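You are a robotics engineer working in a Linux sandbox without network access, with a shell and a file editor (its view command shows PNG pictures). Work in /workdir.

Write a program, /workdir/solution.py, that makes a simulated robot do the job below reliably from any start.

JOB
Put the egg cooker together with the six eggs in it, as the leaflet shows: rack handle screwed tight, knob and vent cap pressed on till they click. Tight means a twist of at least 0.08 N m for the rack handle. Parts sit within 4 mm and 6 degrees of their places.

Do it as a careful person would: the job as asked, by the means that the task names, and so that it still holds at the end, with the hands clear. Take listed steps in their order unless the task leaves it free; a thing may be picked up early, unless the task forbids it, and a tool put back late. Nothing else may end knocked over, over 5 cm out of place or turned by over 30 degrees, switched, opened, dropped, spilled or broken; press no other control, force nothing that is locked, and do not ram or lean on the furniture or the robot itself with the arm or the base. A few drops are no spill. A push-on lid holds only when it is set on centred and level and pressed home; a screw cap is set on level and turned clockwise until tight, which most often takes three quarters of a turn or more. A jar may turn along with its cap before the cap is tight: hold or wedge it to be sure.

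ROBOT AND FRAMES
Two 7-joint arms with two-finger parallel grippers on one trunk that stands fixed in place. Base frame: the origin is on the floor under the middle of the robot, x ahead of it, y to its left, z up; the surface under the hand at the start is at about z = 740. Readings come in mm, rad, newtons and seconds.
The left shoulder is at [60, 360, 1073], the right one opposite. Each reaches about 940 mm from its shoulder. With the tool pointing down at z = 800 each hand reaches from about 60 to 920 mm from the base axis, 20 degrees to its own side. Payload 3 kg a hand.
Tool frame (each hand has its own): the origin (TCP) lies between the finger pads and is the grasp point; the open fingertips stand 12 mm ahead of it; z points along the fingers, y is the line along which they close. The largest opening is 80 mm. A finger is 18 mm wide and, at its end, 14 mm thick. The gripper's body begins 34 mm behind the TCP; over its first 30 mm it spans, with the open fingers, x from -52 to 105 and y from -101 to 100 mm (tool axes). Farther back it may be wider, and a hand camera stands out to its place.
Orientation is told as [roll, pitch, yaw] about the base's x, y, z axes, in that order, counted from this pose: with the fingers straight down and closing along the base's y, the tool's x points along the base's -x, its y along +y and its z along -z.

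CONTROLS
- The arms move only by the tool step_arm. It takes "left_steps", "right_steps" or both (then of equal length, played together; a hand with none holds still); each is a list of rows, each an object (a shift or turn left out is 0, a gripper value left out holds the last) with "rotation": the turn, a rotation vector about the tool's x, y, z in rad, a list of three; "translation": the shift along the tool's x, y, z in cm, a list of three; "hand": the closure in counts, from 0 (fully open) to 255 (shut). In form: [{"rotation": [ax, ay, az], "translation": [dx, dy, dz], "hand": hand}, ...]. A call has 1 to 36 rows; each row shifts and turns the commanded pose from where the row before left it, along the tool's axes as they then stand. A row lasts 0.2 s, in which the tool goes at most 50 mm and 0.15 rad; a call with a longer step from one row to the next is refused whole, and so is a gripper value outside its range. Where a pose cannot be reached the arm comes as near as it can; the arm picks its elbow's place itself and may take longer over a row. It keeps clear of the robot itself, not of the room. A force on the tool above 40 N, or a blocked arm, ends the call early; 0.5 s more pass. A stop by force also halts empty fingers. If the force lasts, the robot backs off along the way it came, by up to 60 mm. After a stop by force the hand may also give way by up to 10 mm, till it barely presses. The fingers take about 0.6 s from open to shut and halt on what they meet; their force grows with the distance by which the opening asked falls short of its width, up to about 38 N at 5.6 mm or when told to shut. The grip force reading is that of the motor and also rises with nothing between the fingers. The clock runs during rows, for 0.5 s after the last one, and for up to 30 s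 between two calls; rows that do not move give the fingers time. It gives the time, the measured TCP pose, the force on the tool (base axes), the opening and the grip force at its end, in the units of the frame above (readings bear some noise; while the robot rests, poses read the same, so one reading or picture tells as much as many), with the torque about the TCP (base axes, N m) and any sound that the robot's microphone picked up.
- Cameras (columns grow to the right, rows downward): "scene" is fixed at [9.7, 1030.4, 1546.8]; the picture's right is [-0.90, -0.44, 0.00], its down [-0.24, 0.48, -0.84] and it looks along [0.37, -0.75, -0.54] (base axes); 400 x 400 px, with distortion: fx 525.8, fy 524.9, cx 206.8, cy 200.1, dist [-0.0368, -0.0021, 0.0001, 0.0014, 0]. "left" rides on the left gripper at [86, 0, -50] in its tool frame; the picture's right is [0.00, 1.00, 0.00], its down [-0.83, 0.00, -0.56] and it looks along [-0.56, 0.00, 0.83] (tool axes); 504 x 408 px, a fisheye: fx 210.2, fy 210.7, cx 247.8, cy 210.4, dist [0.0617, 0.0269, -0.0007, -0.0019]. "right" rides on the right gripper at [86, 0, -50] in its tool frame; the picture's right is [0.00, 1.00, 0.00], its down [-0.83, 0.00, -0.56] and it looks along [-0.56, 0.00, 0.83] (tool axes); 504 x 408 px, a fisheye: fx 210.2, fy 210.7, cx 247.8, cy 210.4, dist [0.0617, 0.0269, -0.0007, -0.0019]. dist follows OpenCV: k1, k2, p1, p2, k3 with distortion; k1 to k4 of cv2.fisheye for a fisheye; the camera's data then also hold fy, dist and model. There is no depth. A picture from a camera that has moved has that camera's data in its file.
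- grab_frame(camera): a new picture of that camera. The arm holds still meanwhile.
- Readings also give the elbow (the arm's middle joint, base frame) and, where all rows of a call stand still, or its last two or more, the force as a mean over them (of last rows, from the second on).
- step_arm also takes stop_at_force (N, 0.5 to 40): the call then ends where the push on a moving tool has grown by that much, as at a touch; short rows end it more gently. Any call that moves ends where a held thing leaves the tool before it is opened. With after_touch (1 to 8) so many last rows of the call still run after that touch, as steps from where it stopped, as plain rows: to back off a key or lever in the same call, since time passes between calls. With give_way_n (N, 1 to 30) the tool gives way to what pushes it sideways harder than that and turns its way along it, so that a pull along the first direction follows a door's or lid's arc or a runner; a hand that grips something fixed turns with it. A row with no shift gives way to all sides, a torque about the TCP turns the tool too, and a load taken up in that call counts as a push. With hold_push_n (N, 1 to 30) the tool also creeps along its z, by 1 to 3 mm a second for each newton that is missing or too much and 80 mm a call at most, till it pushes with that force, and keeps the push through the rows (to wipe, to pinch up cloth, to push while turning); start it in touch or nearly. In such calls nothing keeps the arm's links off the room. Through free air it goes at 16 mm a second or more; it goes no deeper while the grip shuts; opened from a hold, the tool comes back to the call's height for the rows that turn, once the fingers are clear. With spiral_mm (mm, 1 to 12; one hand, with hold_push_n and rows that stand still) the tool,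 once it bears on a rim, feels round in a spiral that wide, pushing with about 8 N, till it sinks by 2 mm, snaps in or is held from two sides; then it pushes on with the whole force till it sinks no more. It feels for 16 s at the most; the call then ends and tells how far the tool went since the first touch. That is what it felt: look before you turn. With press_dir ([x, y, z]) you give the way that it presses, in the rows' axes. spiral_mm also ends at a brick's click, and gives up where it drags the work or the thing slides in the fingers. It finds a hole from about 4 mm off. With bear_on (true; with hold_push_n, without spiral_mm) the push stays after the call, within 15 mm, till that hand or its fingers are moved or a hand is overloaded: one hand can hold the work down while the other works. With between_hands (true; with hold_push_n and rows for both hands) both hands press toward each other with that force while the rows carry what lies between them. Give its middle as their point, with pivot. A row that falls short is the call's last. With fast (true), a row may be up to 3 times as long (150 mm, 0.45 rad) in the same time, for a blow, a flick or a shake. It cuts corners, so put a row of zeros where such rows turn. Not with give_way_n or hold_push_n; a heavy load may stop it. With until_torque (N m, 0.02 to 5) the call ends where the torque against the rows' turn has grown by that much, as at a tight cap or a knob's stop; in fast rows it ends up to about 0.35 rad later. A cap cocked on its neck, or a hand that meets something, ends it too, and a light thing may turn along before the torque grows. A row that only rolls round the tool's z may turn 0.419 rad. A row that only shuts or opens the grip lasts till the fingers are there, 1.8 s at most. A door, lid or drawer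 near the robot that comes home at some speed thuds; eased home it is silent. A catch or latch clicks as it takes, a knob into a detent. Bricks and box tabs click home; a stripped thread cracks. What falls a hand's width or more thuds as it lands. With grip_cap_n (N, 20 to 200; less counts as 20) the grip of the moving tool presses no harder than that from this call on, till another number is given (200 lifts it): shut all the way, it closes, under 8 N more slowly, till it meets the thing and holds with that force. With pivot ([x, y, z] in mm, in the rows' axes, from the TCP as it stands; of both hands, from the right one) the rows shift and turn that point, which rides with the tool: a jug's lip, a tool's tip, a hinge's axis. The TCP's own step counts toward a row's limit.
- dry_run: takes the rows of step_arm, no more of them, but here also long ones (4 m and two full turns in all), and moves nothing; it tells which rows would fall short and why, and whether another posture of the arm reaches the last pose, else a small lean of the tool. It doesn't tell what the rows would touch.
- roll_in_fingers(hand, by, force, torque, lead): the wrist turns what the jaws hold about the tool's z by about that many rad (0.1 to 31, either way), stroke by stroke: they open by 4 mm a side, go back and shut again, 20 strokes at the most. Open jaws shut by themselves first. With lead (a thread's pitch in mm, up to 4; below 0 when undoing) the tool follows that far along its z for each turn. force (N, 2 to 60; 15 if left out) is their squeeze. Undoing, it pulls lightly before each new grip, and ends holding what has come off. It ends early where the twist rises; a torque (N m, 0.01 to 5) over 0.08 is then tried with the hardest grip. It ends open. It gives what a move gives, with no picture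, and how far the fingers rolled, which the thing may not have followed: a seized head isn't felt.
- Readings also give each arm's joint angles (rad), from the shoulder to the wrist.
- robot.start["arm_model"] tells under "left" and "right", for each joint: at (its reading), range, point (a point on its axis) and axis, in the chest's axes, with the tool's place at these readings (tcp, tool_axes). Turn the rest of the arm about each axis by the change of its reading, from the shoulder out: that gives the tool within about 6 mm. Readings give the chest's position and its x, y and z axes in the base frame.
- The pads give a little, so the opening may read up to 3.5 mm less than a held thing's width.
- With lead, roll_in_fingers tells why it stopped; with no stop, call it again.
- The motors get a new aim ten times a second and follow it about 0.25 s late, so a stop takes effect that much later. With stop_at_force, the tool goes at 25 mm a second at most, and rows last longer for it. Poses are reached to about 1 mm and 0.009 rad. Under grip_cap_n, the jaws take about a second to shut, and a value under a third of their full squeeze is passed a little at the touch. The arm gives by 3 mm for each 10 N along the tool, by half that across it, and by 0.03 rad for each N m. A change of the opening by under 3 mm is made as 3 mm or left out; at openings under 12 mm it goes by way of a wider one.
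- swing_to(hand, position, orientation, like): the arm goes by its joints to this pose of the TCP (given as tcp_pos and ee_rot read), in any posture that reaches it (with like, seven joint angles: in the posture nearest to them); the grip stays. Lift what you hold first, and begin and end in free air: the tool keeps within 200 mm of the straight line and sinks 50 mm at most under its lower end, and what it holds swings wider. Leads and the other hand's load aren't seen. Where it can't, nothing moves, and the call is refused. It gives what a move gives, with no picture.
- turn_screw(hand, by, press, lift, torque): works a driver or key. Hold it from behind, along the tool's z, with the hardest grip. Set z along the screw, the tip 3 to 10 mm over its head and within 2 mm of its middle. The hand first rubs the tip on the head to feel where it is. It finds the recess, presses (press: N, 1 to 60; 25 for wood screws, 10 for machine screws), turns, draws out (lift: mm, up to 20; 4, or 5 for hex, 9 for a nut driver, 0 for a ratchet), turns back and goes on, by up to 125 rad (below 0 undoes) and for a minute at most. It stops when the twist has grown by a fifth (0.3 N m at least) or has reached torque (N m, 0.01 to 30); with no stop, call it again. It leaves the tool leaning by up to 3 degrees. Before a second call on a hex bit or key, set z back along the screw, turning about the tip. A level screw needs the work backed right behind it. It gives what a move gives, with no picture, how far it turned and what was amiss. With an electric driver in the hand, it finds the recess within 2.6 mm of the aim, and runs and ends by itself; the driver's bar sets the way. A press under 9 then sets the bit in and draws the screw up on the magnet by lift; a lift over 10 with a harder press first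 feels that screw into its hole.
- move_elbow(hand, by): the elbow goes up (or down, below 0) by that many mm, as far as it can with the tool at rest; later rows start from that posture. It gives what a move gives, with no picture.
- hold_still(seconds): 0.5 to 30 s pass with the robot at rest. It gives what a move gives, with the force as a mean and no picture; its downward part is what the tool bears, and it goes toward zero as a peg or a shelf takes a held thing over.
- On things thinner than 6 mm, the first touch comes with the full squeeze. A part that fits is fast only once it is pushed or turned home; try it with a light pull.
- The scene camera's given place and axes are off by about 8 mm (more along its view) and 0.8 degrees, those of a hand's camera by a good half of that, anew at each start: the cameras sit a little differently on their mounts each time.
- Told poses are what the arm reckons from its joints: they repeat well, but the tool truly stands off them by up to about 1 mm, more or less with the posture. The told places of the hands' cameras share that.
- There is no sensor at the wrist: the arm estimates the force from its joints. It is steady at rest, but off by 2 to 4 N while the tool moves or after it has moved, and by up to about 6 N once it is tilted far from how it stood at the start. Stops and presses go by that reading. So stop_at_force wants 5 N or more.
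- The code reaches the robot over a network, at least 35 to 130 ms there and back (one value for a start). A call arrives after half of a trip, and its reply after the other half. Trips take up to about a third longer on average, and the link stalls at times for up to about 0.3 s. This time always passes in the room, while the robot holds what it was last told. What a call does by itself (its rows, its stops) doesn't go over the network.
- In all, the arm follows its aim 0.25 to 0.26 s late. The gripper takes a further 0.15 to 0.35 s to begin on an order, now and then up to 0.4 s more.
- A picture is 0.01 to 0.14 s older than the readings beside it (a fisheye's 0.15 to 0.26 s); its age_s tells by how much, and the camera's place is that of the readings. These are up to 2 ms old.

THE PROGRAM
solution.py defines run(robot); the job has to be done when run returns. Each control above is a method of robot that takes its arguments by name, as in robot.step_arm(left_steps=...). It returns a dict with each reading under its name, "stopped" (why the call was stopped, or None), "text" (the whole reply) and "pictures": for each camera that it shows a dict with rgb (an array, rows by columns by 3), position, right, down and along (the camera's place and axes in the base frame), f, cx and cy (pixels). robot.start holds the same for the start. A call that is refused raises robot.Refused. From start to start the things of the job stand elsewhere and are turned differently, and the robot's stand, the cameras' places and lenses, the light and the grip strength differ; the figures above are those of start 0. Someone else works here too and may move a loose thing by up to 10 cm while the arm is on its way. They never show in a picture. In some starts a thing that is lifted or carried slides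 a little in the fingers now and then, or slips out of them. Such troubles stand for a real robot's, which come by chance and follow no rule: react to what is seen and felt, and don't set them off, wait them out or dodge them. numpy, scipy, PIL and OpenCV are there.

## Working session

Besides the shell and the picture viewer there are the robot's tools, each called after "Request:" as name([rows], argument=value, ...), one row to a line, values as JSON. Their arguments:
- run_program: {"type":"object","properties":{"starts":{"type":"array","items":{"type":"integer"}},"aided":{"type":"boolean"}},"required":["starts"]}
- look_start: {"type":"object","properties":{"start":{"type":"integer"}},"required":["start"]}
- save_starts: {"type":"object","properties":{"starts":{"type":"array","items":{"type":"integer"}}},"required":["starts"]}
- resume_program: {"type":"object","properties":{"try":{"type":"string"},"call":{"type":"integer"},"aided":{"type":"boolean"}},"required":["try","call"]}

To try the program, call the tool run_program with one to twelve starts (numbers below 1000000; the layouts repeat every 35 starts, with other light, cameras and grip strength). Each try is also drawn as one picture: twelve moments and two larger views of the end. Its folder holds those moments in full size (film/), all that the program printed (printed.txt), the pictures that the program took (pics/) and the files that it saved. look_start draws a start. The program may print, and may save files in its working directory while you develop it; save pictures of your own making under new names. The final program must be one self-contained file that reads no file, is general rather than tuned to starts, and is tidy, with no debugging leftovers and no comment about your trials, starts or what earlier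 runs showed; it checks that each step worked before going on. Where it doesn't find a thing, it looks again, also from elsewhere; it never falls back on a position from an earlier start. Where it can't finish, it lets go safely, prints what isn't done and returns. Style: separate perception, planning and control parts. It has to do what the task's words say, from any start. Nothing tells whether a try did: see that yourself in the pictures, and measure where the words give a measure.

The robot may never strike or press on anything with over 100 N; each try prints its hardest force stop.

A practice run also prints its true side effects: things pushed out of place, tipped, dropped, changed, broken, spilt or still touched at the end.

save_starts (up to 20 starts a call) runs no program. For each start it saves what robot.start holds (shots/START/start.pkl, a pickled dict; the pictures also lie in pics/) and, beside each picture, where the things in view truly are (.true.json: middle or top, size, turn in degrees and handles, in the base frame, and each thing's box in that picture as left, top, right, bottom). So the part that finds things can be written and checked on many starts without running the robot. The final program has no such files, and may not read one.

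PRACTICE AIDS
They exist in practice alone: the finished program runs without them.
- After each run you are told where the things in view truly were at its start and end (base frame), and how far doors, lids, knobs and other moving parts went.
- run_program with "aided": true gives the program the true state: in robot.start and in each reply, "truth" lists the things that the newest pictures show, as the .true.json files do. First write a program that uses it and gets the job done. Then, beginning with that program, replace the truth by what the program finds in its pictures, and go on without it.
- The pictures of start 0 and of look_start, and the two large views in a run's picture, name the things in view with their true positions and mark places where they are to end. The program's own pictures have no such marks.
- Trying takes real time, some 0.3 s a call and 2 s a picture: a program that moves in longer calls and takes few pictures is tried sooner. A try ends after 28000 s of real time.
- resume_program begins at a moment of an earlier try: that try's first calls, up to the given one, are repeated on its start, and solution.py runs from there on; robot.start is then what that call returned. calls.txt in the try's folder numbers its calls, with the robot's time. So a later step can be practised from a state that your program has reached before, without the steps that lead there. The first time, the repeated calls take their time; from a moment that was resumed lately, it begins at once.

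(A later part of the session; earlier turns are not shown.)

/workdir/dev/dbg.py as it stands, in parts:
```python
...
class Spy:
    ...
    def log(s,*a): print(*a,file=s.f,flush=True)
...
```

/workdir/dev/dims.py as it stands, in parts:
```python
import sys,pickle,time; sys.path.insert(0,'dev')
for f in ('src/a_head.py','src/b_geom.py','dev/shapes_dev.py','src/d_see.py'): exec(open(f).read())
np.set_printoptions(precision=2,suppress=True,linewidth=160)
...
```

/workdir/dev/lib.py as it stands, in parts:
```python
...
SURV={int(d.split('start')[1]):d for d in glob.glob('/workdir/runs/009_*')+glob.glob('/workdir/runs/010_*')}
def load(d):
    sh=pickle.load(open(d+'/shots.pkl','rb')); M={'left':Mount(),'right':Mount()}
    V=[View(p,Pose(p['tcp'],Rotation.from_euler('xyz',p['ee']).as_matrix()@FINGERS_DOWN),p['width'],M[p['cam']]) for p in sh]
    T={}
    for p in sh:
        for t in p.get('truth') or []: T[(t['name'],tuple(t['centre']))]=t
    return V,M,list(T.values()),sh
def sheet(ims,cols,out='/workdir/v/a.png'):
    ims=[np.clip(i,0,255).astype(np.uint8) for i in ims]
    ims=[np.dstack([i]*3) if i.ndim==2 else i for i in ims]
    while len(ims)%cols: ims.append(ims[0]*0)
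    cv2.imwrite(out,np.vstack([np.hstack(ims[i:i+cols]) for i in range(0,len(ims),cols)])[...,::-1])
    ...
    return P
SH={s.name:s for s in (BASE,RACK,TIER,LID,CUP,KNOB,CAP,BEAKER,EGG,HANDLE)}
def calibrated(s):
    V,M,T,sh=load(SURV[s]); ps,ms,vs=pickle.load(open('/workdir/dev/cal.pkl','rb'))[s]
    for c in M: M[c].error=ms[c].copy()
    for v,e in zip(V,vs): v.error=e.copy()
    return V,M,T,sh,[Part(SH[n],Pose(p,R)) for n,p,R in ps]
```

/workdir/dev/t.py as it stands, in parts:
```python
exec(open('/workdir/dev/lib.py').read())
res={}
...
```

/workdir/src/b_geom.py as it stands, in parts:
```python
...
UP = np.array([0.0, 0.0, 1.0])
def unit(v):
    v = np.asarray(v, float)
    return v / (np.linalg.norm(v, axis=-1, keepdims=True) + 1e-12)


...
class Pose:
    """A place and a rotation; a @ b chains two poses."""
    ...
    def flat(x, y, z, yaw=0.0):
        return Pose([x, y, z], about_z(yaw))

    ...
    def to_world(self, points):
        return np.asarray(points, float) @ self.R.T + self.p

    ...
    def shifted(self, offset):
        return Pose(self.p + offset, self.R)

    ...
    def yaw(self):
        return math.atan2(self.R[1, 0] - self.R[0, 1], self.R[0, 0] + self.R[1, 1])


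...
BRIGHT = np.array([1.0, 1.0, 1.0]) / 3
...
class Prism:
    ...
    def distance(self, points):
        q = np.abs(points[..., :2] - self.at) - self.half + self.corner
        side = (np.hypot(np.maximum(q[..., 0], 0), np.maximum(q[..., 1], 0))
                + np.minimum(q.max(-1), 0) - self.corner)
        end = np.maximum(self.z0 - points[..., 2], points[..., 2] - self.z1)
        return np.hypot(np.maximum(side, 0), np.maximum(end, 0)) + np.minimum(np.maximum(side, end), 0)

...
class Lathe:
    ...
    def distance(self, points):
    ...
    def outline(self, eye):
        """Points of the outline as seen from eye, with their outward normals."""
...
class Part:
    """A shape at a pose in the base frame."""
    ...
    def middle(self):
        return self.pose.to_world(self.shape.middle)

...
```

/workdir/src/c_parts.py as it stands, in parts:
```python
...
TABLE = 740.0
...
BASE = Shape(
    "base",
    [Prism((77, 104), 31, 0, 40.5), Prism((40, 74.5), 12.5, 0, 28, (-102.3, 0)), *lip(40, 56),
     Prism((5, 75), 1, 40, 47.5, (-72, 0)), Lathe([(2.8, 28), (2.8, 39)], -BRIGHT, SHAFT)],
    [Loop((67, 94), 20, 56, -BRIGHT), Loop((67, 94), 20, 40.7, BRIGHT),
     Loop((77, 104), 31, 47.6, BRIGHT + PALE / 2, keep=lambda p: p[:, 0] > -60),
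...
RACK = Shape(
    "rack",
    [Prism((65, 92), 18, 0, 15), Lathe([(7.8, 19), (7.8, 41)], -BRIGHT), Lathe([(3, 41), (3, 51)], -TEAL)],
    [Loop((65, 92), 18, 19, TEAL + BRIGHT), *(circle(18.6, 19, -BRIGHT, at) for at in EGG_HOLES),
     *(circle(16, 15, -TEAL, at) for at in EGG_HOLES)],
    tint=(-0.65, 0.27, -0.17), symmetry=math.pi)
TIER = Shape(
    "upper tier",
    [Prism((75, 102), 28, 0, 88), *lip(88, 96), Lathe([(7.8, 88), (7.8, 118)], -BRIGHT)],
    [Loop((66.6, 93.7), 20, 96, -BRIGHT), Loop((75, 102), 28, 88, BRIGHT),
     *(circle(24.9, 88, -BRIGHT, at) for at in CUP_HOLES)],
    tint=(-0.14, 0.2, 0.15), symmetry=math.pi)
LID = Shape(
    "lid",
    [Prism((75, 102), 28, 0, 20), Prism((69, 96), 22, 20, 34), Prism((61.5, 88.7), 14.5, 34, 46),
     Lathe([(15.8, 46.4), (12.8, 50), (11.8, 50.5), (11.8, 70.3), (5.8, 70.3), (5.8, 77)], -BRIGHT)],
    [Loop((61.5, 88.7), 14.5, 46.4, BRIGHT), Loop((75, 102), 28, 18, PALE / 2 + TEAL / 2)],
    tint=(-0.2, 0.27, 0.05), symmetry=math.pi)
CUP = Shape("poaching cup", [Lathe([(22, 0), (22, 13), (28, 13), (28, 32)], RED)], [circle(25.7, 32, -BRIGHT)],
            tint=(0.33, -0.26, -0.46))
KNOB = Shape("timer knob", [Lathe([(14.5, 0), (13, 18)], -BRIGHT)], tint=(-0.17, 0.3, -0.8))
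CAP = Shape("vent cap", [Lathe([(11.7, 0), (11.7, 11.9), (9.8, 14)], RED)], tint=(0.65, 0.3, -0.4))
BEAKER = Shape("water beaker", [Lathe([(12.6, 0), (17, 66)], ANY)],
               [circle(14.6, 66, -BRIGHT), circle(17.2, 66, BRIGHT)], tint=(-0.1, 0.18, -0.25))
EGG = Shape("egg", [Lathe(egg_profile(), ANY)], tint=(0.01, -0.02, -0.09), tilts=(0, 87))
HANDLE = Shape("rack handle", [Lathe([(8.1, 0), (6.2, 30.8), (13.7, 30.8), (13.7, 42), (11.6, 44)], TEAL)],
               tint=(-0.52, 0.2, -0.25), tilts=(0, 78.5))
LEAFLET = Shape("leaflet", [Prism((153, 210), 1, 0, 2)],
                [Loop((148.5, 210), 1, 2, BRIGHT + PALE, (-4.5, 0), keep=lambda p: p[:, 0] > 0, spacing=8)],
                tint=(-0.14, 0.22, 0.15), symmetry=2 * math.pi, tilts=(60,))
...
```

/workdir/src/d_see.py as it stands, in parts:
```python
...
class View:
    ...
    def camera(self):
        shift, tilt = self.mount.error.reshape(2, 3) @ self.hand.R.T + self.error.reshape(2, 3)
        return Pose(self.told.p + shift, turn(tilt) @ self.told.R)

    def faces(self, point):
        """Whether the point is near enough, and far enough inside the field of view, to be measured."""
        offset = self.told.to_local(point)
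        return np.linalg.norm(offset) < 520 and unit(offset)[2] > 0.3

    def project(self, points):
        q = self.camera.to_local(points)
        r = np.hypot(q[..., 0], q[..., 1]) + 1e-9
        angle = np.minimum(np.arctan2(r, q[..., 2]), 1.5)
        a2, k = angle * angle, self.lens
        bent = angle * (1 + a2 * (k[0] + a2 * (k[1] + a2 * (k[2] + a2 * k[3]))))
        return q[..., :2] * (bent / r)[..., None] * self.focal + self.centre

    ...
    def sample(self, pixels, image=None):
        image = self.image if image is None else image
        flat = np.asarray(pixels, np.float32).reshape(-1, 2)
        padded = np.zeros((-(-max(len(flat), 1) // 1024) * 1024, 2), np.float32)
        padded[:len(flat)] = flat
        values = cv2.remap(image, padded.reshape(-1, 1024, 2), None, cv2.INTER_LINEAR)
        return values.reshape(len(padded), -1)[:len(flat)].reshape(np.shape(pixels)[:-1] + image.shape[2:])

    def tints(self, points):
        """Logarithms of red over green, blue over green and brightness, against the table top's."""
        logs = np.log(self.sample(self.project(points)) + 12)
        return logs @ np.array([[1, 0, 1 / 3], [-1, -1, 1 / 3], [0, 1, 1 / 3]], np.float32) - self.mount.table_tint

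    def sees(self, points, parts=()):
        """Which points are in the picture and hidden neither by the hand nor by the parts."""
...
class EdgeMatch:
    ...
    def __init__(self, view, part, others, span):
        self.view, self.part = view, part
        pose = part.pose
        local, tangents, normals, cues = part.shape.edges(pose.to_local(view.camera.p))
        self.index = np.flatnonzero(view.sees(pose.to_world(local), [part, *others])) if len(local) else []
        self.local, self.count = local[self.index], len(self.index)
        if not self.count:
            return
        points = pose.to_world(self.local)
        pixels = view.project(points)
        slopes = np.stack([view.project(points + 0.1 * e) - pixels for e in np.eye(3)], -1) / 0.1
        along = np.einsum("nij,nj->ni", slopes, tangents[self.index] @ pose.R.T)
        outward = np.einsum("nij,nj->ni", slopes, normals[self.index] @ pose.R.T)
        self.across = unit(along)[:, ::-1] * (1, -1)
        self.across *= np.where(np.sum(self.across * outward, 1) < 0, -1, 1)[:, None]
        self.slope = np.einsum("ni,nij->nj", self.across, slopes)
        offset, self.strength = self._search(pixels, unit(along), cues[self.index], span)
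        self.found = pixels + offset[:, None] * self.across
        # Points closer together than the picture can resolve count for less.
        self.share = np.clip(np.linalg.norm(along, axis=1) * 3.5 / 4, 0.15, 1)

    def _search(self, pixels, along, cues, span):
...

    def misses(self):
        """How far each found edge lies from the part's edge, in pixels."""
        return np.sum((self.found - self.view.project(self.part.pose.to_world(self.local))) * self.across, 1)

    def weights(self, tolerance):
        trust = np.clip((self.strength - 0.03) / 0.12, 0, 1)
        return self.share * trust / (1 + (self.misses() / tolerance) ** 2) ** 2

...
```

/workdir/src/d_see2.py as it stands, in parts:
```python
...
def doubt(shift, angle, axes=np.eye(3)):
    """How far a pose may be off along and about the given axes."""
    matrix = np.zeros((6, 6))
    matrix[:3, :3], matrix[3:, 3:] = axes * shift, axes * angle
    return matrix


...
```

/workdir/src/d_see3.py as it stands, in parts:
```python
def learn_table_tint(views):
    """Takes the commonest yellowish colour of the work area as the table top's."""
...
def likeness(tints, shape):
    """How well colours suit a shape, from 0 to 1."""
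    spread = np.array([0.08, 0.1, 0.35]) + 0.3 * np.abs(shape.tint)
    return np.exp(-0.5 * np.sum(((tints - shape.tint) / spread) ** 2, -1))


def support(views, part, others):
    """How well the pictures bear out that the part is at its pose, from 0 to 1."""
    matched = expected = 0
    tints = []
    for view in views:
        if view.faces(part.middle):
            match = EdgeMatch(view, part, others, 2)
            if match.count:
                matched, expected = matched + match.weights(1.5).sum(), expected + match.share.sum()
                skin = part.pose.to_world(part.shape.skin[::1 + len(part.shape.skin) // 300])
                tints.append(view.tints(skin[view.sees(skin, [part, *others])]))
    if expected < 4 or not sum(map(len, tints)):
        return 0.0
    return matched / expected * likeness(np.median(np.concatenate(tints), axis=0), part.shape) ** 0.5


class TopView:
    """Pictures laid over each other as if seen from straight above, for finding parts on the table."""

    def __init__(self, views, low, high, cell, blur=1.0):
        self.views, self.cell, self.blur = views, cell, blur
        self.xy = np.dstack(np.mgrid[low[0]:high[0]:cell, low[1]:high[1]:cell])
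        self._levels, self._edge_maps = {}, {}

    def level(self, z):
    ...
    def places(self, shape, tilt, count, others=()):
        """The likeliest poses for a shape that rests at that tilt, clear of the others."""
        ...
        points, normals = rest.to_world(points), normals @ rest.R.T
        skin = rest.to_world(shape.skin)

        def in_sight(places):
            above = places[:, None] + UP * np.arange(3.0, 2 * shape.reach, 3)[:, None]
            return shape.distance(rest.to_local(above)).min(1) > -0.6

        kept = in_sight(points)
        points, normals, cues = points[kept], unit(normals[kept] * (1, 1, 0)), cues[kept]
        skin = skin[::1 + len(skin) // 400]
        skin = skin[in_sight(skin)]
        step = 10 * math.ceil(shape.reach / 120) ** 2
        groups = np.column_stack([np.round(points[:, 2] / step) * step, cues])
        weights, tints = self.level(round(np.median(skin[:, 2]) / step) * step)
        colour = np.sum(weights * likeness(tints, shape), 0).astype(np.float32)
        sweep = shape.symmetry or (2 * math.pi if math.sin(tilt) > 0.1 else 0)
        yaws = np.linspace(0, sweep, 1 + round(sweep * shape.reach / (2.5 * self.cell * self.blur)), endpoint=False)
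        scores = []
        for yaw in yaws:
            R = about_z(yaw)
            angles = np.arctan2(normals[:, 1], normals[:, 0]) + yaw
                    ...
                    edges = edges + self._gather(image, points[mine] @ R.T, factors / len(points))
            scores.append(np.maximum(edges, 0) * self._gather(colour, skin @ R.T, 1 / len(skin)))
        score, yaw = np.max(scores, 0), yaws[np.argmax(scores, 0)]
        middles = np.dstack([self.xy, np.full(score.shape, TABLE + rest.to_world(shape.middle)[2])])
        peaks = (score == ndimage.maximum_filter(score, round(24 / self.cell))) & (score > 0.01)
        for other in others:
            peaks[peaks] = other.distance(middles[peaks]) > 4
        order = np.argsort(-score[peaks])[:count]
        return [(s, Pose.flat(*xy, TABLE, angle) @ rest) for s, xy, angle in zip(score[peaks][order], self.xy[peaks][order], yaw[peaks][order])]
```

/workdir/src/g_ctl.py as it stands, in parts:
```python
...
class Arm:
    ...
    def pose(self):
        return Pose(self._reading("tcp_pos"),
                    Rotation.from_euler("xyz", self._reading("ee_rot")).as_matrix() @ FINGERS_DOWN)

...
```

```bash
cd /workdir; python3 - <<'E'
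import pickle
r={}; [r.update(pickle.load(open(f'/tmp/res{i}.pkl','rb'))) for i in (0,1)]; pickle.dump(r,open('dev/cal.pkl','wb'))
E
sed -i 's/for s in (BASE,RACK,TIER,LID,CUP,KNOB,CAP,BEAKER,EGG,HANDLE)}/for s in (BASE,RACK,TIER,LID,CUP,KNOB,CAP,BEAKER,EGG,HANDLE,LEAFLET)}/; s/^    return V,M,T,sh,\[Part/    learn_table_tint(V[:5]); learn_table_tint(V[5:])\n&/' dev/lib.py
cat > dev/t2.py <<'E'
exec(open('/workdir/dev/lib.py').read())
ims=[]
for s,c in ((2,(776,-180,768)),(11,(399,-146,768)),(11,(416,-304,768)),(12,(666,-71,768)),(14,(772,-283,768)),(19,(465,-431,761)),(1,(0,0,0)),(6,(0,0,0))):
    V,M,T,sh,P=calibrated(s)
    if c[0]==0: c=[p for p in P if p.shape is CAP][0].middle
    c=np.array(c,float); o=np.argsort([-unit(v.camera.p-c)[2]*v.sees(c[None])[0] for v in V])[:4]
    for i in o:
        u=V[i].project(c); im=cv2.getRectSubPix(sh[i]['rgb'],(60,60),(float(u[0]),float(u[1])))
        im=cv2.resize(im,None,fx=4,fy=4,interpolation=cv2.INTER_CUBIC); cv2.putText(im,'%d v%d %d'%(s,i,np.degrees(np.arccos(unit(V[i].camera.p-c)[2]))),(3,14),0,.5,(0,0,255),1); ims.append(im)
sheet(ims,8)
import collections
D=collections.defaultdict(list)
for s in SURV:
    V,M,T,sh,P=calibrated(s)
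    for p in P:
        if p.shape is LEAFLET and p.pose.p[0]<750: continue
        q=p.pose.to_world(p.shape.skin[::1+len(p.shape.skin)//300])
        tt=[v.tints(q[v.sees(q,P)]) for v in V if unit(v.camera.p-p.middle)[2]>.7]
        if tt: D[p.shape.name].append(np.median(np.concatenate(tt),0))
for k,v in D.items(): print(k,np.percentile(v,[0,50,100],axis=0).T.ravel())
E
python3 dev/t2.py
```

```text
rack [-0.65 -0.59 -0.54  0.26  0.28  0.29 -0.26 -0.16 -0.08]
base [-0.17 -0.15 -0.12  0.22  0.27  0.35  0.23  0.28  0.34]
upper tier [-0.17 -0.13 -0.1   0.12  0.18  0.24 -0.03  0.13  0.2 ]
lid [-0.22 -0.2  -0.16  0.23  0.26  0.27 -0.04  0.03  0.06]
poaching cup [ 0.27  0.32  0.35 -0.32 -0.24 -0.15 -0.59 -0.43 -0.32]
water beaker [-0.1  -0.07 -0.04  0.04  0.16  0.21 -0.29 -0.18 -0.1 ]
rack handle [-0.52 -0.46 -0.38  0.13  0.16  0.18 -0.56 -0.31 -0.15]
timer knob [-0.08 -0.06 -0.04  0.03  0.06  0.11 -0.63 -0.59 -0.55]
vent cap [ 0.39  0.48  0.58  0.02  0.04  0.2  -0.42 -0.34 -0.25]
egg [-0.05 -0.01  0.03 -0.05  0.01  0.06 -0.37 -0.12  0.03]
leaflet [-0.18 -0.08  0.01 -0.01  0.1   0.21 -0.03  0.    0.04]
```

View /workdir/v/a.png

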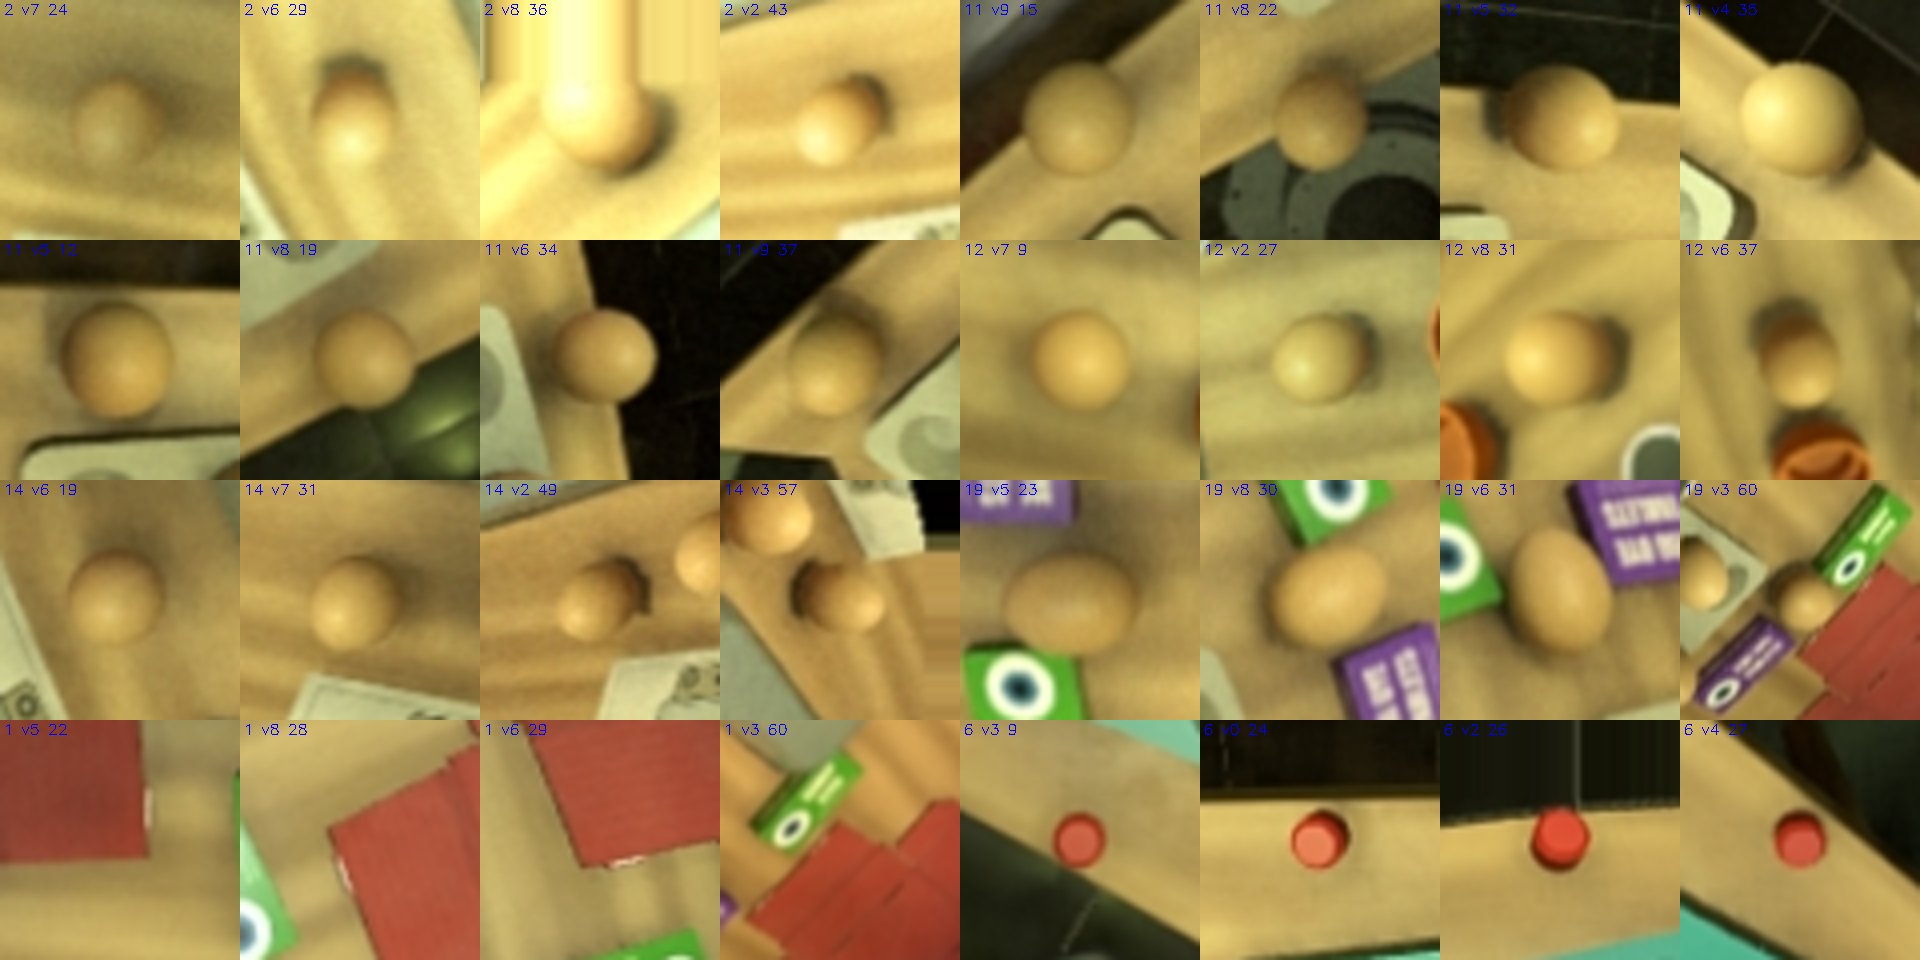

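```bash
cd /workdir; python3 - <<'E'
s=open('src/d_see3.py').read()
a=s.index('def support('); b=s.index('class TopView')
s=s[:a]+'''def colour_of(views, part, others):
    """The part's usual tint in the pictures, taken well inside its outline."""
    skin = part.pose.to_world(part.shape.skin[::1 + len(part.shape.skin) // 300])
    inside = skin + 3 * unit(part.middle - skin)
    tints = np.concatenate([view.tints(inside[view.sees(skin, [part, *others])]) for view in views])
    return np.median(tints, axis=0) if len(tints) else part.shape.tint


def support(views, part, others):
    """How well the pictures bear out, all round it, that the part is at its pose: from 0 to 1."""
    views = [view for view in views if view.faces(part.middle)]
    matched, expected = np.zeros(6), np.zeros(6)
    for match in (EdgeMatch(view, part, others, 2) for view in views):
        if match.count:
            sector = (np.arctan2(match.slope[:, 1], match.slope[:, 0]) * 3 / math.pi % 6).astype(int) % 6
            matched += np.bincount(sector, match.weights(1.5), 6)
            expected += np.bincount(sector, match.share, 6)
    if expected.sum() < 4:
        return 0.0
    edges = np.average(np.sqrt(matched / (expected + 1e-6)), weights=np.minimum(expected, 2)) ** 2
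    return edges * likeness(colour_of(views, part, others), part.shape) ** 0.5


'''+s[b:]
s=s.replace("""        return [(s, Pose.flat(*xy, TABLE, angle) @ rest) for s, xy, angle in zip(score[peaks][order], self.xy[peaks][order], yaw[peaks][order])]""","""        return [Pose.flat(*xy, TABLE, angle) @ rest for xy, angle in zip(self.xy[peaks][order], yaw[peaks][order])]""")
s+='''

def on_table(shape, slack):
    """The doubt of a part that rests on the table; an egg may stand a little higher, in its tray."""
    return doubt([slack, slack, 2.5 if shape is EGG else 0], [0, 0, slack / shape.reach])


def search(top, shape, others, count=1):
    """The best supported finds of a shape among the others, as (support, part), the best first."""
    finds = []
    for tilt in shape.tilts:
        for pose in top.places(shape, tilt, count + 3, others):
            part = Part(shape, pose)
            views = sorted((view for view in top.views if view.sees(part.middle[None])[0]),
                           key=lambda view: -unit(view.camera.p - part.middle)[2])[:5]
            fit(views, [part], [on_table(shape, 2 * top.cell)], others, (top.cell + 2, 3, 2))
            finds.append((support(views, part, others), part))
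    best = []
    for score, part in sorted(finds, key=lambda find: -find[0]):
        if all(other.distance(part.middle[None])[0] > 4 for other in [*others, *(p for _, p in best)]):
            best.append((score, part))
    return best
'''
open('src/d_see3.py','w').write(s)
E
cat > dev/t.py <<'E'
exec(open('/workdir/dev/lib.py').read())
res={}; import collections; D=collections.defaultdict(list)
for s in sorted(SURV)[int(sys.argv[1])::2]:
    V,M,T,sh=load(SURV[s]); t=time.time()
    learn_table_tint(V[:5]); learn_table_tint(V[5:])
    top=TopView(V,(200,-560),(1100,520),5,1.0); P=[]
    for S,n in ((RACK,1),(BASE,1),(TIER,1),(LID,1),(CUP,4)): P+=[Part(S,p) for p in top.places(S,0,n,P)]
    fit(V,P,[on_table(p.shape,8) for p in P],spans=(10,8,6,4,3,2),calibrate=True); o=[]
    top=TopView(V,(P[1].pose.p[0]+150,-560),(1250,520),5,1.0)
    c=search(top,LEAFLET,P); P.append(c[0][1]); o.append('leaf %.2f %s %d'%(c[0][0],c[0][1].pose.to_world([153,0,0]).round()[:2],np.degrees(c[0][1].pose.yaw)))
    top=TopView(V,(200,-560),(1000,520),2.5,1.0)
    for S,n in ((BEAKER,1),(HANDLE,1),(KNOB,1),(CAP,1),(EGG,6)):
        c=search(top,S,P,n); P+=[p for _,p in c[:n]]
        o.append(S.name[-4:]+' '+' '.join('%.2f%s'%(su,'L' if p.pose.tilt>.1 else '') for su,p in c[max(0,n-2):n+1]))
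    fit(V,P,[on_table(p.shape,2) for p in P],spans=(2,2),calibrate=True)
    err=[(t_['name'][-4:],round(float(min(np.linalg.norm(p.middle[:2]-t_['centre'][:2]) for p in P)),1)) for t_ in T if 'base' not in t_['name']]
    print(s,'%.0fs'%(time.time()-t),' | '.join(o),[e for e in err if e[1]>3],flush=True)
    for p in P: D[p.shape.name].append(colour_of([v for v in V if unit(v.camera.p-p.middle)[2]>.6],p,P))
    res[s]=([(p.shape.name,p.pose.p,p.pose.R) for p in P],{c:m.error for c,m in M.items()},[v.error for v in V])
pickle.dump(res,open('/tmp/res%s.pkl'%sys.argv[1],'wb'))
if sys.argv[1]=='1' and len(sys.argv)>2:
  for k,v in D.items(): print(k,np.percentile(v,[0,50,100],axis=0).T.ravel())
E
export OMP_NUM_THREADS=1; python3 dev/t.py 0 > /tmp/a & python3 dev/t.py 1 1 > /tmp/b; wait; cat /tmp/a /tmp/b
```

```text
0 15s leaf 0.85 [797.  28.] 179 | aker 0.65 0.19 | ndle 0.61L 0.14 | knob 0.84 0.17 |  cap 0.81 0.08 | egg 0.61 0.58 0.42L []
2 17s leaf 0.90 [844. -24.] -177 | aker 0.50 0.20 | ndle 0.72L 0.15L | knob 0.72 0.10 |  cap 0.73 0.20 | egg 0.70 0.26L 0.25L [(' egg', 140.4)]
4 17s leaf 0.94 [836. -99.] -175 | aker 0.54 0.30 | ndle 0.69L 0.18L | knob 0.78 0.15 |  cap 0.75 0.09 | egg 0.70 0.69 0.26L []
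6 16s leaf 0.12 [799. 107.] 177 | aker 0.69 0.16 | ndle 0.62L 0.13L | knob 0.82 0.12 |  cap 0.76 0.21 | egg 0.65 0.62 0.32L []
8 17s leaf 0.23 [803. 192.] 176 | aker 0.72 0.34 | ndle 0.71 0.16L | knob 0.78 0.11 |  cap 0.80 0.21 | egg 0.69 0.65 0.46 []
10 15s leaf 0.78 [851. -81.] -178 | aker 0.66 0.19 | ndle 0.76 0.19L | knob 0.85 0.17 |  cap 0.79 0.07 | egg 0.57 0.50 0.35L [(' egg', 5.3)]
12 17s leaf 0.84 [846.   0.] 178 | aker 0.65 0.19 | ndle 0.68 0.18L | knob 0.85 0.15 |  cap 0.83 0.21 | egg 0.72 0.47 0.29L []
14 17s leaf 0.91 [ 828. -112.] 177 | aker 0.73 0.14 | ndle 0.71L 0.17 | knob 0.81 0.19 |  cap 0.79 0.24 | egg 0.53 0.47L 0.33 [(' egg', 3.1), (' egg', 4.7)]
1 15s leaf 0.89 [729.  77.] 179 | aker 0.56 0.16 | ndle 0.66 0.23 | knob 0.87 0.10 |  cap 0.83 0.25 | egg 0.70 0.69 0.30L []
3 17s leaf 0.20 [840.  38.] -179 | aker 0.70 0.25 | ndle 0.69L 0.16 | knob 0.81 0.12 |  cap 0.78 0.24 | egg 0.76 0.75 0.33L []
5 17s leaf 0.04 [815. -87.] -173 | aker 0.67 0.23 | ndle 0.73L 0.18L | knob 0.80 0.09 |  cap 0.77 0.12 | egg 0.80 0.77 0.35L []
7 17s leaf 0.16 [ 863. -125.] -3 | aker 0.62 0.23 | ndle 0.68L 0.16 | knob 0.89 0.19 |  cap 0.75 0.20 | egg 0.74 0.74 0.32L []
9 16s leaf 0.00 [ 917. -109.] -2 | aker 0.67 0.15 | ndle 0.74L 0.13 | knob 0.75 0.17 |  cap 0.79 0.21 | egg 0.76 0.68 0.38L [(' cup', 3.8), (' lid', 3.1)]
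11 16s leaf 0.08 [757.  98.] -175 | aker 0.61 0.20 | ndle 0.73 0.18 | knob 0.82 0.12 |  cap 0.81 0.22 | egg 0.72 0.64 0.30 [(' cup', 3.4)]
13 16s leaf 0.73 [ 887. -167.] -175 | aker 0.61 0.30 | ndle 0.81L 0.15 | knob 0.71 0.32 |  cap 0.76 0.10 | egg 0.74 0.71 0.36 []Traceback (most recent call last):
  File "/workdir/dev/t.py", line 18, in <module>
    for p in P: D[p.shape.name].append(colour_of([v for v in V if unit(v.camera.p-p.middle)[2]>.6],p,P))
                                       ~~~~~~~~~^^^^^^^^^^^^^^^^^^^^^^^^^^^^^^^^^^^^^^^^^^^^^^^^^^^^^^^
  File "/workdir/src/d_see3.py", line 23, in colour_of
    tints = np.concatenate([view.tints(inside[view.sees(skin, [part, *others])]) for view in views])
ValueError: need at least one array to concatenate
```

```bash
cd /workdir; python3 - <<'E'
s=open('src/d_see3.py').read()
s=s.replace("""        skin = skin[::1 + len(skin) // 400]
        skin = skin[in_sight(skin)]
        step = 10 * math.ceil(shape.reach / 120) ** 2
""","""        skin = skin[skin[:, 2] < points[:, 2].max() + 20]
        skin = skin[::1 + len(skin) // 400]
        skin = skin[in_sight(skin)]
        step = 10
""")
open('src/d_see3.py','w').write(s)
s=open('src/c_parts.py').read()
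s=s.replace("keep=lambda p: p[:, 0] > 0, spacing=8","keep=lambda p: p[:, 0] > 85, spacing=6")
open('src/c_parts.py','w').write(s)
E
cat > dev/t2.py <<'E'
exec(open('/workdir/dev/lib.py').read())
def shading(views,part,others):
    loc=part.shape.skin; out=[]
    n=unit((loc-part.shape.middle)/np.array([21.3,21.3,28.3])**2)@part.pose.R.T; q=part.pose.to_world(loc)
    for v in views:
        k=v.sees(q,others)&(np.sum(n*unit(v.camera.p-q),1)>.35)
        if k.sum()<30: continue
        b=v.tints(q[k])[:,2]; A=np.column_stack([np.ones(k.sum()),n[k]])
        c,*_=np.linalg.lstsq(A,b,rcond=None); r=b-A@c
        out.append((c[3],r.std()))
    return np.median(out,0) if out else 0
for s in (2,8,10,14,0,19,12):
    V,M,T,sh,P=calibrated(s); P=[p for p in P if p.shape not in (EGG,LEAFLET)]
    tr=np.array([t['centre'] for t in T if t['name']=='fresh egg'])
    top=TopView(V,(200,-560),(1000,520),2.5,1.0); o=[]
    for k,pose in enumerate(top.places(EGG,0,16,P)):
        p=Part(EGG,pose); d0=np.linalg.norm(tr[:,:2]-p.middle[:2],axis=1).min()
        views=sorted((v for v in V if v.sees(p.middle[None])[0]),key=lambda v:-unit(v.camera.p-p.middle)[2])[:5]
        fit(views,[p],[on_table(EGG,5)],P,(4.5,3,2)); d=np.linalg.norm(tr[:,:2]-p.middle[:2],axis=1).min()
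        su=support(views,p,P)
        if (d<15 and su<.65) or (d>15 and su>.25): o.append('#%d %s%.0f>%.0f s%.2f %s'%(k,'T' if d<15 else 'f',d0,d,su,shading(views,p,P)))
    print(s,' | '.join(o))
E
python3 - <<'E'
import pickle
r=pickle.load(open('dev/cal.pkl','rb')); r.update(pickle.load(open('/tmp/res0.pkl','rb'))); pickle.dump(r,open('dev/cal.pkl','wb'))
E
python3 dev/t2.py
```

```text
2 #8 f288>287 s0.26 [-0.16  0.07] | #11 f208>208 s0.29 [0.08 0.04] | #13 f65>64 s0.27 [0.1  0.06]
8 #7 f207>204 s0.25 [0.15 0.03] | #8 f356>353 s0.44 [-0.01  0.07] | #9 f240>238 s0.27 [-0.14  0.08] | #12 f596>599 s0.31 [-0.01  0.06] | #14 f537>538 s0.29 [-0.03  0.04]
10 #0 T6>5 s0.50 [0.82 0.08] | #5 f74>75 s0.26 [0.42 0.21] | #8 T1>0 s0.57 [0.86 0.05] | #9 f371>370 s0.25 [-0.04  0.07] | #10 f149>146 s0.28 [0.06 0.04] | #11 f133>137 s0.28 [0.01 0.04] | #14 f56>58 s0.37 [0.05 0.14] | #15 f184>183 s0.25 [-0.17  0.04]
14 #3 T5>4 s0.54 [0.82 0.06] | #4 T8>8 s0.47 [0.74 0.11] | #5 f110>107 s0.33 [0.1  0.05] | #6 f161>156 s0.29 [0.01 0.09] | #9 f264>262 s0.27 [-0.    0.24] | #12 f362>360 s0.38 [-0.05  0.1 ] | #14 f56>57 s0.31 [-0.34  0.24]
0 #3 T7>3 s0.60 [0.78 0.06] | #4 T1>2 s0.61 [0.72 0.03] | #5 T6>3 s0.60 [0.74 0.05] | #6 f337>337 s0.27 [0.41 0.21] | #8 f137>136 s0.29 [-0.    0.07] | #12 f59>60 s0.30 [-0.08  0.11]
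19 #0 T2>2 s0.57 [0.51 0.1 ] | #9 f397>393 s0.26 [0.05 0.08] | #11 f351>355 s0.28 [0.33 0.17]
12 #6 T4>0 s0.50 [0.77 0.04] | #7 f235>234 s0.28 [-0.21  0.22] | #8 f270>267 s0.26 [-0.26  0.08] | #10 f132>132 s0.29 [0.04 0.06] | #12 f432>432 s0.25 [-0.19  0.05] | #13 f356>352 s0.32 [0.08 0.05]
```

```bash
cd /workdir; python3 - <<'E'
s=open('src/d_see.py').read()
s=s.replace("""        offset, self.strength = self._search(pixels, unit(along), cues[self.index], span)
""","""        self.pixels, self.slopes, self.cues = pixels, slopes, cues[self.index]
        offset, self.strength = self._search(pixels, unit(along), self.cues, span)
""")
s=s.replace('''    def misses(self):''','''    def votes(self, shifts):
        """How much edge the picture shows along the part's edges, for each of several shifts of the part."""
        pixels = self.pixels + np.einsum("nij,sj->sni", self.slopes, shifts)
        inner, outer = (self.view.sample(pixels + k * self.across) for k in (-1, 1))
        ratio = np.log((inner + 12) / (outer + 12))
        cued = np.where(self.cues.any(1), np.sum(ratio * self.cues, 2), np.linalg.norm(ratio, axis=2)).clip(0)
        return cued / (cued + 0.1) * (self.view.sample(pixels, self.view.clear) > 0.99) @ self.share

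    def misses(self):''')
open('src/d_see.py','w').write(s)
s=open('src/d_see3.py').read()
s=s.replace('''    return edges * likeness(colour_of(views, part, others), part.shape) ** 0.5
''','''    colour = likeness(colour_of(views, part, others), part.shape) ** 0.5
    return edges * colour * (roundness(views, part, others) if part.shape is EGG else 1)


def roundness(views, egg, others):
    """Whether the egg's place is shaded like a ball lit from above, from 0 to 1."""
    points = egg.pose.to_world(EGG.skin)
    normals = unit((EGG.skin - EGG.middle) * (1, 1, 0.57)) @ egg.pose.R.T
    scores = []
    for view in views:
        seen = view.sees(points, others) & (np.sum(normals * unit(view.camera.p - points), 1) > 0.35)
        if seen.sum() > 30:
            terms = np.column_stack([normals[seen], np.ones(seen.sum())])
            brightness = view.tints(points[seen])[:, 2]
            light = np.linalg.lstsq(terms, brightness, rcond=None)[0]
            scores.append(np.clip(light[2] / (0.15 + 3 * np.std(brightness - terms @ light)), 0, 1))
    return np.median(scores) if scores else 0.5


def snap(views, part, others, reach, axes=np.eye(3)[:2]):
    """Shifts the part, by up to reach along two axes, to where its edges fit the pictures best."""
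    steps = np.mgrid[-12:13, -12:13].reshape(2, -1).T / 12
    steps = steps[np.linalg.norm(steps, axis=1) <= 1]
    matches = [EdgeMatch(view, part, others, 1) for view in views if view.faces(part.middle)]
    votes = sum(match.votes(reach * steps @ axes) for match in matches if match.count)
    votes = votes * (1 - 0.1 * np.sum(steps ** 2, 1)) - 1e-6 * np.sum(steps ** 2, 1)
    part.pose = part.pose.shifted(reach * steps[np.argmax(votes)] @ axes)
''')
s=s.replace("""            fit(views, [part], [on_table(shape, 2 * top.cell)], others, (top.cell + 2, 3, 2))""","""            snap(views, part, others, 4 * top.cell)
            fit(views, [part], [on_table(shape, 2 * top.cell)], others, (3, 2, 2))""")
s=s.replace("""        points, normals, cues = points[kept], unit(normals[kept] * (1, 1, 0)), cues[kept]
""","""        points, normals, cues = points[kept], unit(normals[kept] * (1, 1, 0)), cues[kept]
        if shape is EGG:  # its top is brighter than its flank, which shows even where its outline doesn't
            points = np.concatenate([points, points * (0.7, 0.7, 1) + 17 * UP])
            normals, cues = np.tile(normals, (2, 1)), np.concatenate([cues, cues + BRIGHT])
""")
open('src/d_see3.py','w').write(s)
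E
sed -i 's/unit(v.camera.p-p.middle)\[2\]>.6\]/unit(v.camera.p-p.middle)[2]>(.6 if p.shape is not LEAFLET else .3)]/' dev/t.py
export OMP_NUM_THREADS=1; python3 dev/t.py 0 > /tmp/a & python3 dev/t.py 1 1 > /tmp/b; wait; cat /tmp/a /tmp/b | sed 's/| aker.*| egg/| egg/'
```

```text
0 21s leaf 0.83 [796.  28.] 179 | egg 0.61 0.57 0.19L []
2 21s leaf 0.88 [844. -24.] -177 | egg 0.70 0.32 0.16L []
4 22s leaf 0.94 [836. -99.] -175 | egg 0.70 0.69 0.22L []
6 22s leaf 0.35 [916. 107.] -176 | egg 0.65 0.62 0.14L []
8 21s leaf 0.87 [916.  85.] -178 | egg 0.69 0.66 0.19 []
10 21s leaf 0.87 [852. -82.] -179 | egg 0.57 0.51 0.15L [(' egg', 5.3)]
12 22s leaf 0.85 [846.   0.] 178 | egg 0.72 0.50 0.16L []
14 21s leaf 0.90 [ 828. -112.] 177 | egg 0.64 0.56 0.18L []
1 20s leaf 0.89 [729.  77.] 179 | egg 0.70 0.70 0.21L []
3 22s leaf 0.86 [873.  33.] -179 | egg 0.76 0.75 0.13L []
5 23s leaf 0.40 [ 907. -124.] -179 | egg 0.80 0.77 0.19 []
7 22s leaf 0.84 [895.  16.] 176 | egg 0.74 0.74 0.18 []
9 20s leaf 0.00 [941. -45.] 175 | egg 0.76 0.69 0.20 [(' cup', 3.7)]
11 22s leaf 0.90 [894.  10.] 179 | egg 0.72 0.64 0.15L [(' cup', 3.3)]
13 21s leaf 0.73 [ 887. -167.] -175 | egg 0.75 0.71 0.17L []
19 21s leaf 0.91 [799. -13.] 177 | egg 0.75 0.57 0.14 [(' egg', 3.2), (' egg', 3.1)]
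rack [-0.7  -0.67 -0.65  0.28  0.29  0.3  -0.26 -0.15 -0.1 ]
base [-0.18 -0.15 -0.13  0.25  0.29  0.33  0.26  0.3   0.34]
upper tier [-0.17 -0.14 -0.11  0.17  0.2   0.23  0.07  0.19  0.25]
lid [-0.22 -0.21 -0.18  0.25  0.27  0.28  0.    0.03  0.04]
poaching cup [ 0.35  0.39  0.42 -0.48 -0.38 -0.31 -0.68 -0.6  -0.47]
leaflet [-0.17 -0.16 -0.13  0.22  0.23  0.27  0.24  0.29  0.34]
water beaker [-0.1  -0.08 -0.05  0.06  0.14  0.18 -0.37 -0.3  -0.26]
rack handle [-0.72 -0.7  -0.6   0.2   0.23  0.25 -0.46 -0.35 -0.2 ]
timer knob [-0.17 -0.15 -0.12  0.13  0.18  0.21 -0.76 -0.7  -0.64]
vent cap [ 0.61  0.67  0.73  0.11  0.13  0.15 -0.44 -0.37 -0.3 ]
egg [ 0.    0.02  0.04 -0.09 -0.04 -0.01 -0.26 -0.1   0.02]
```

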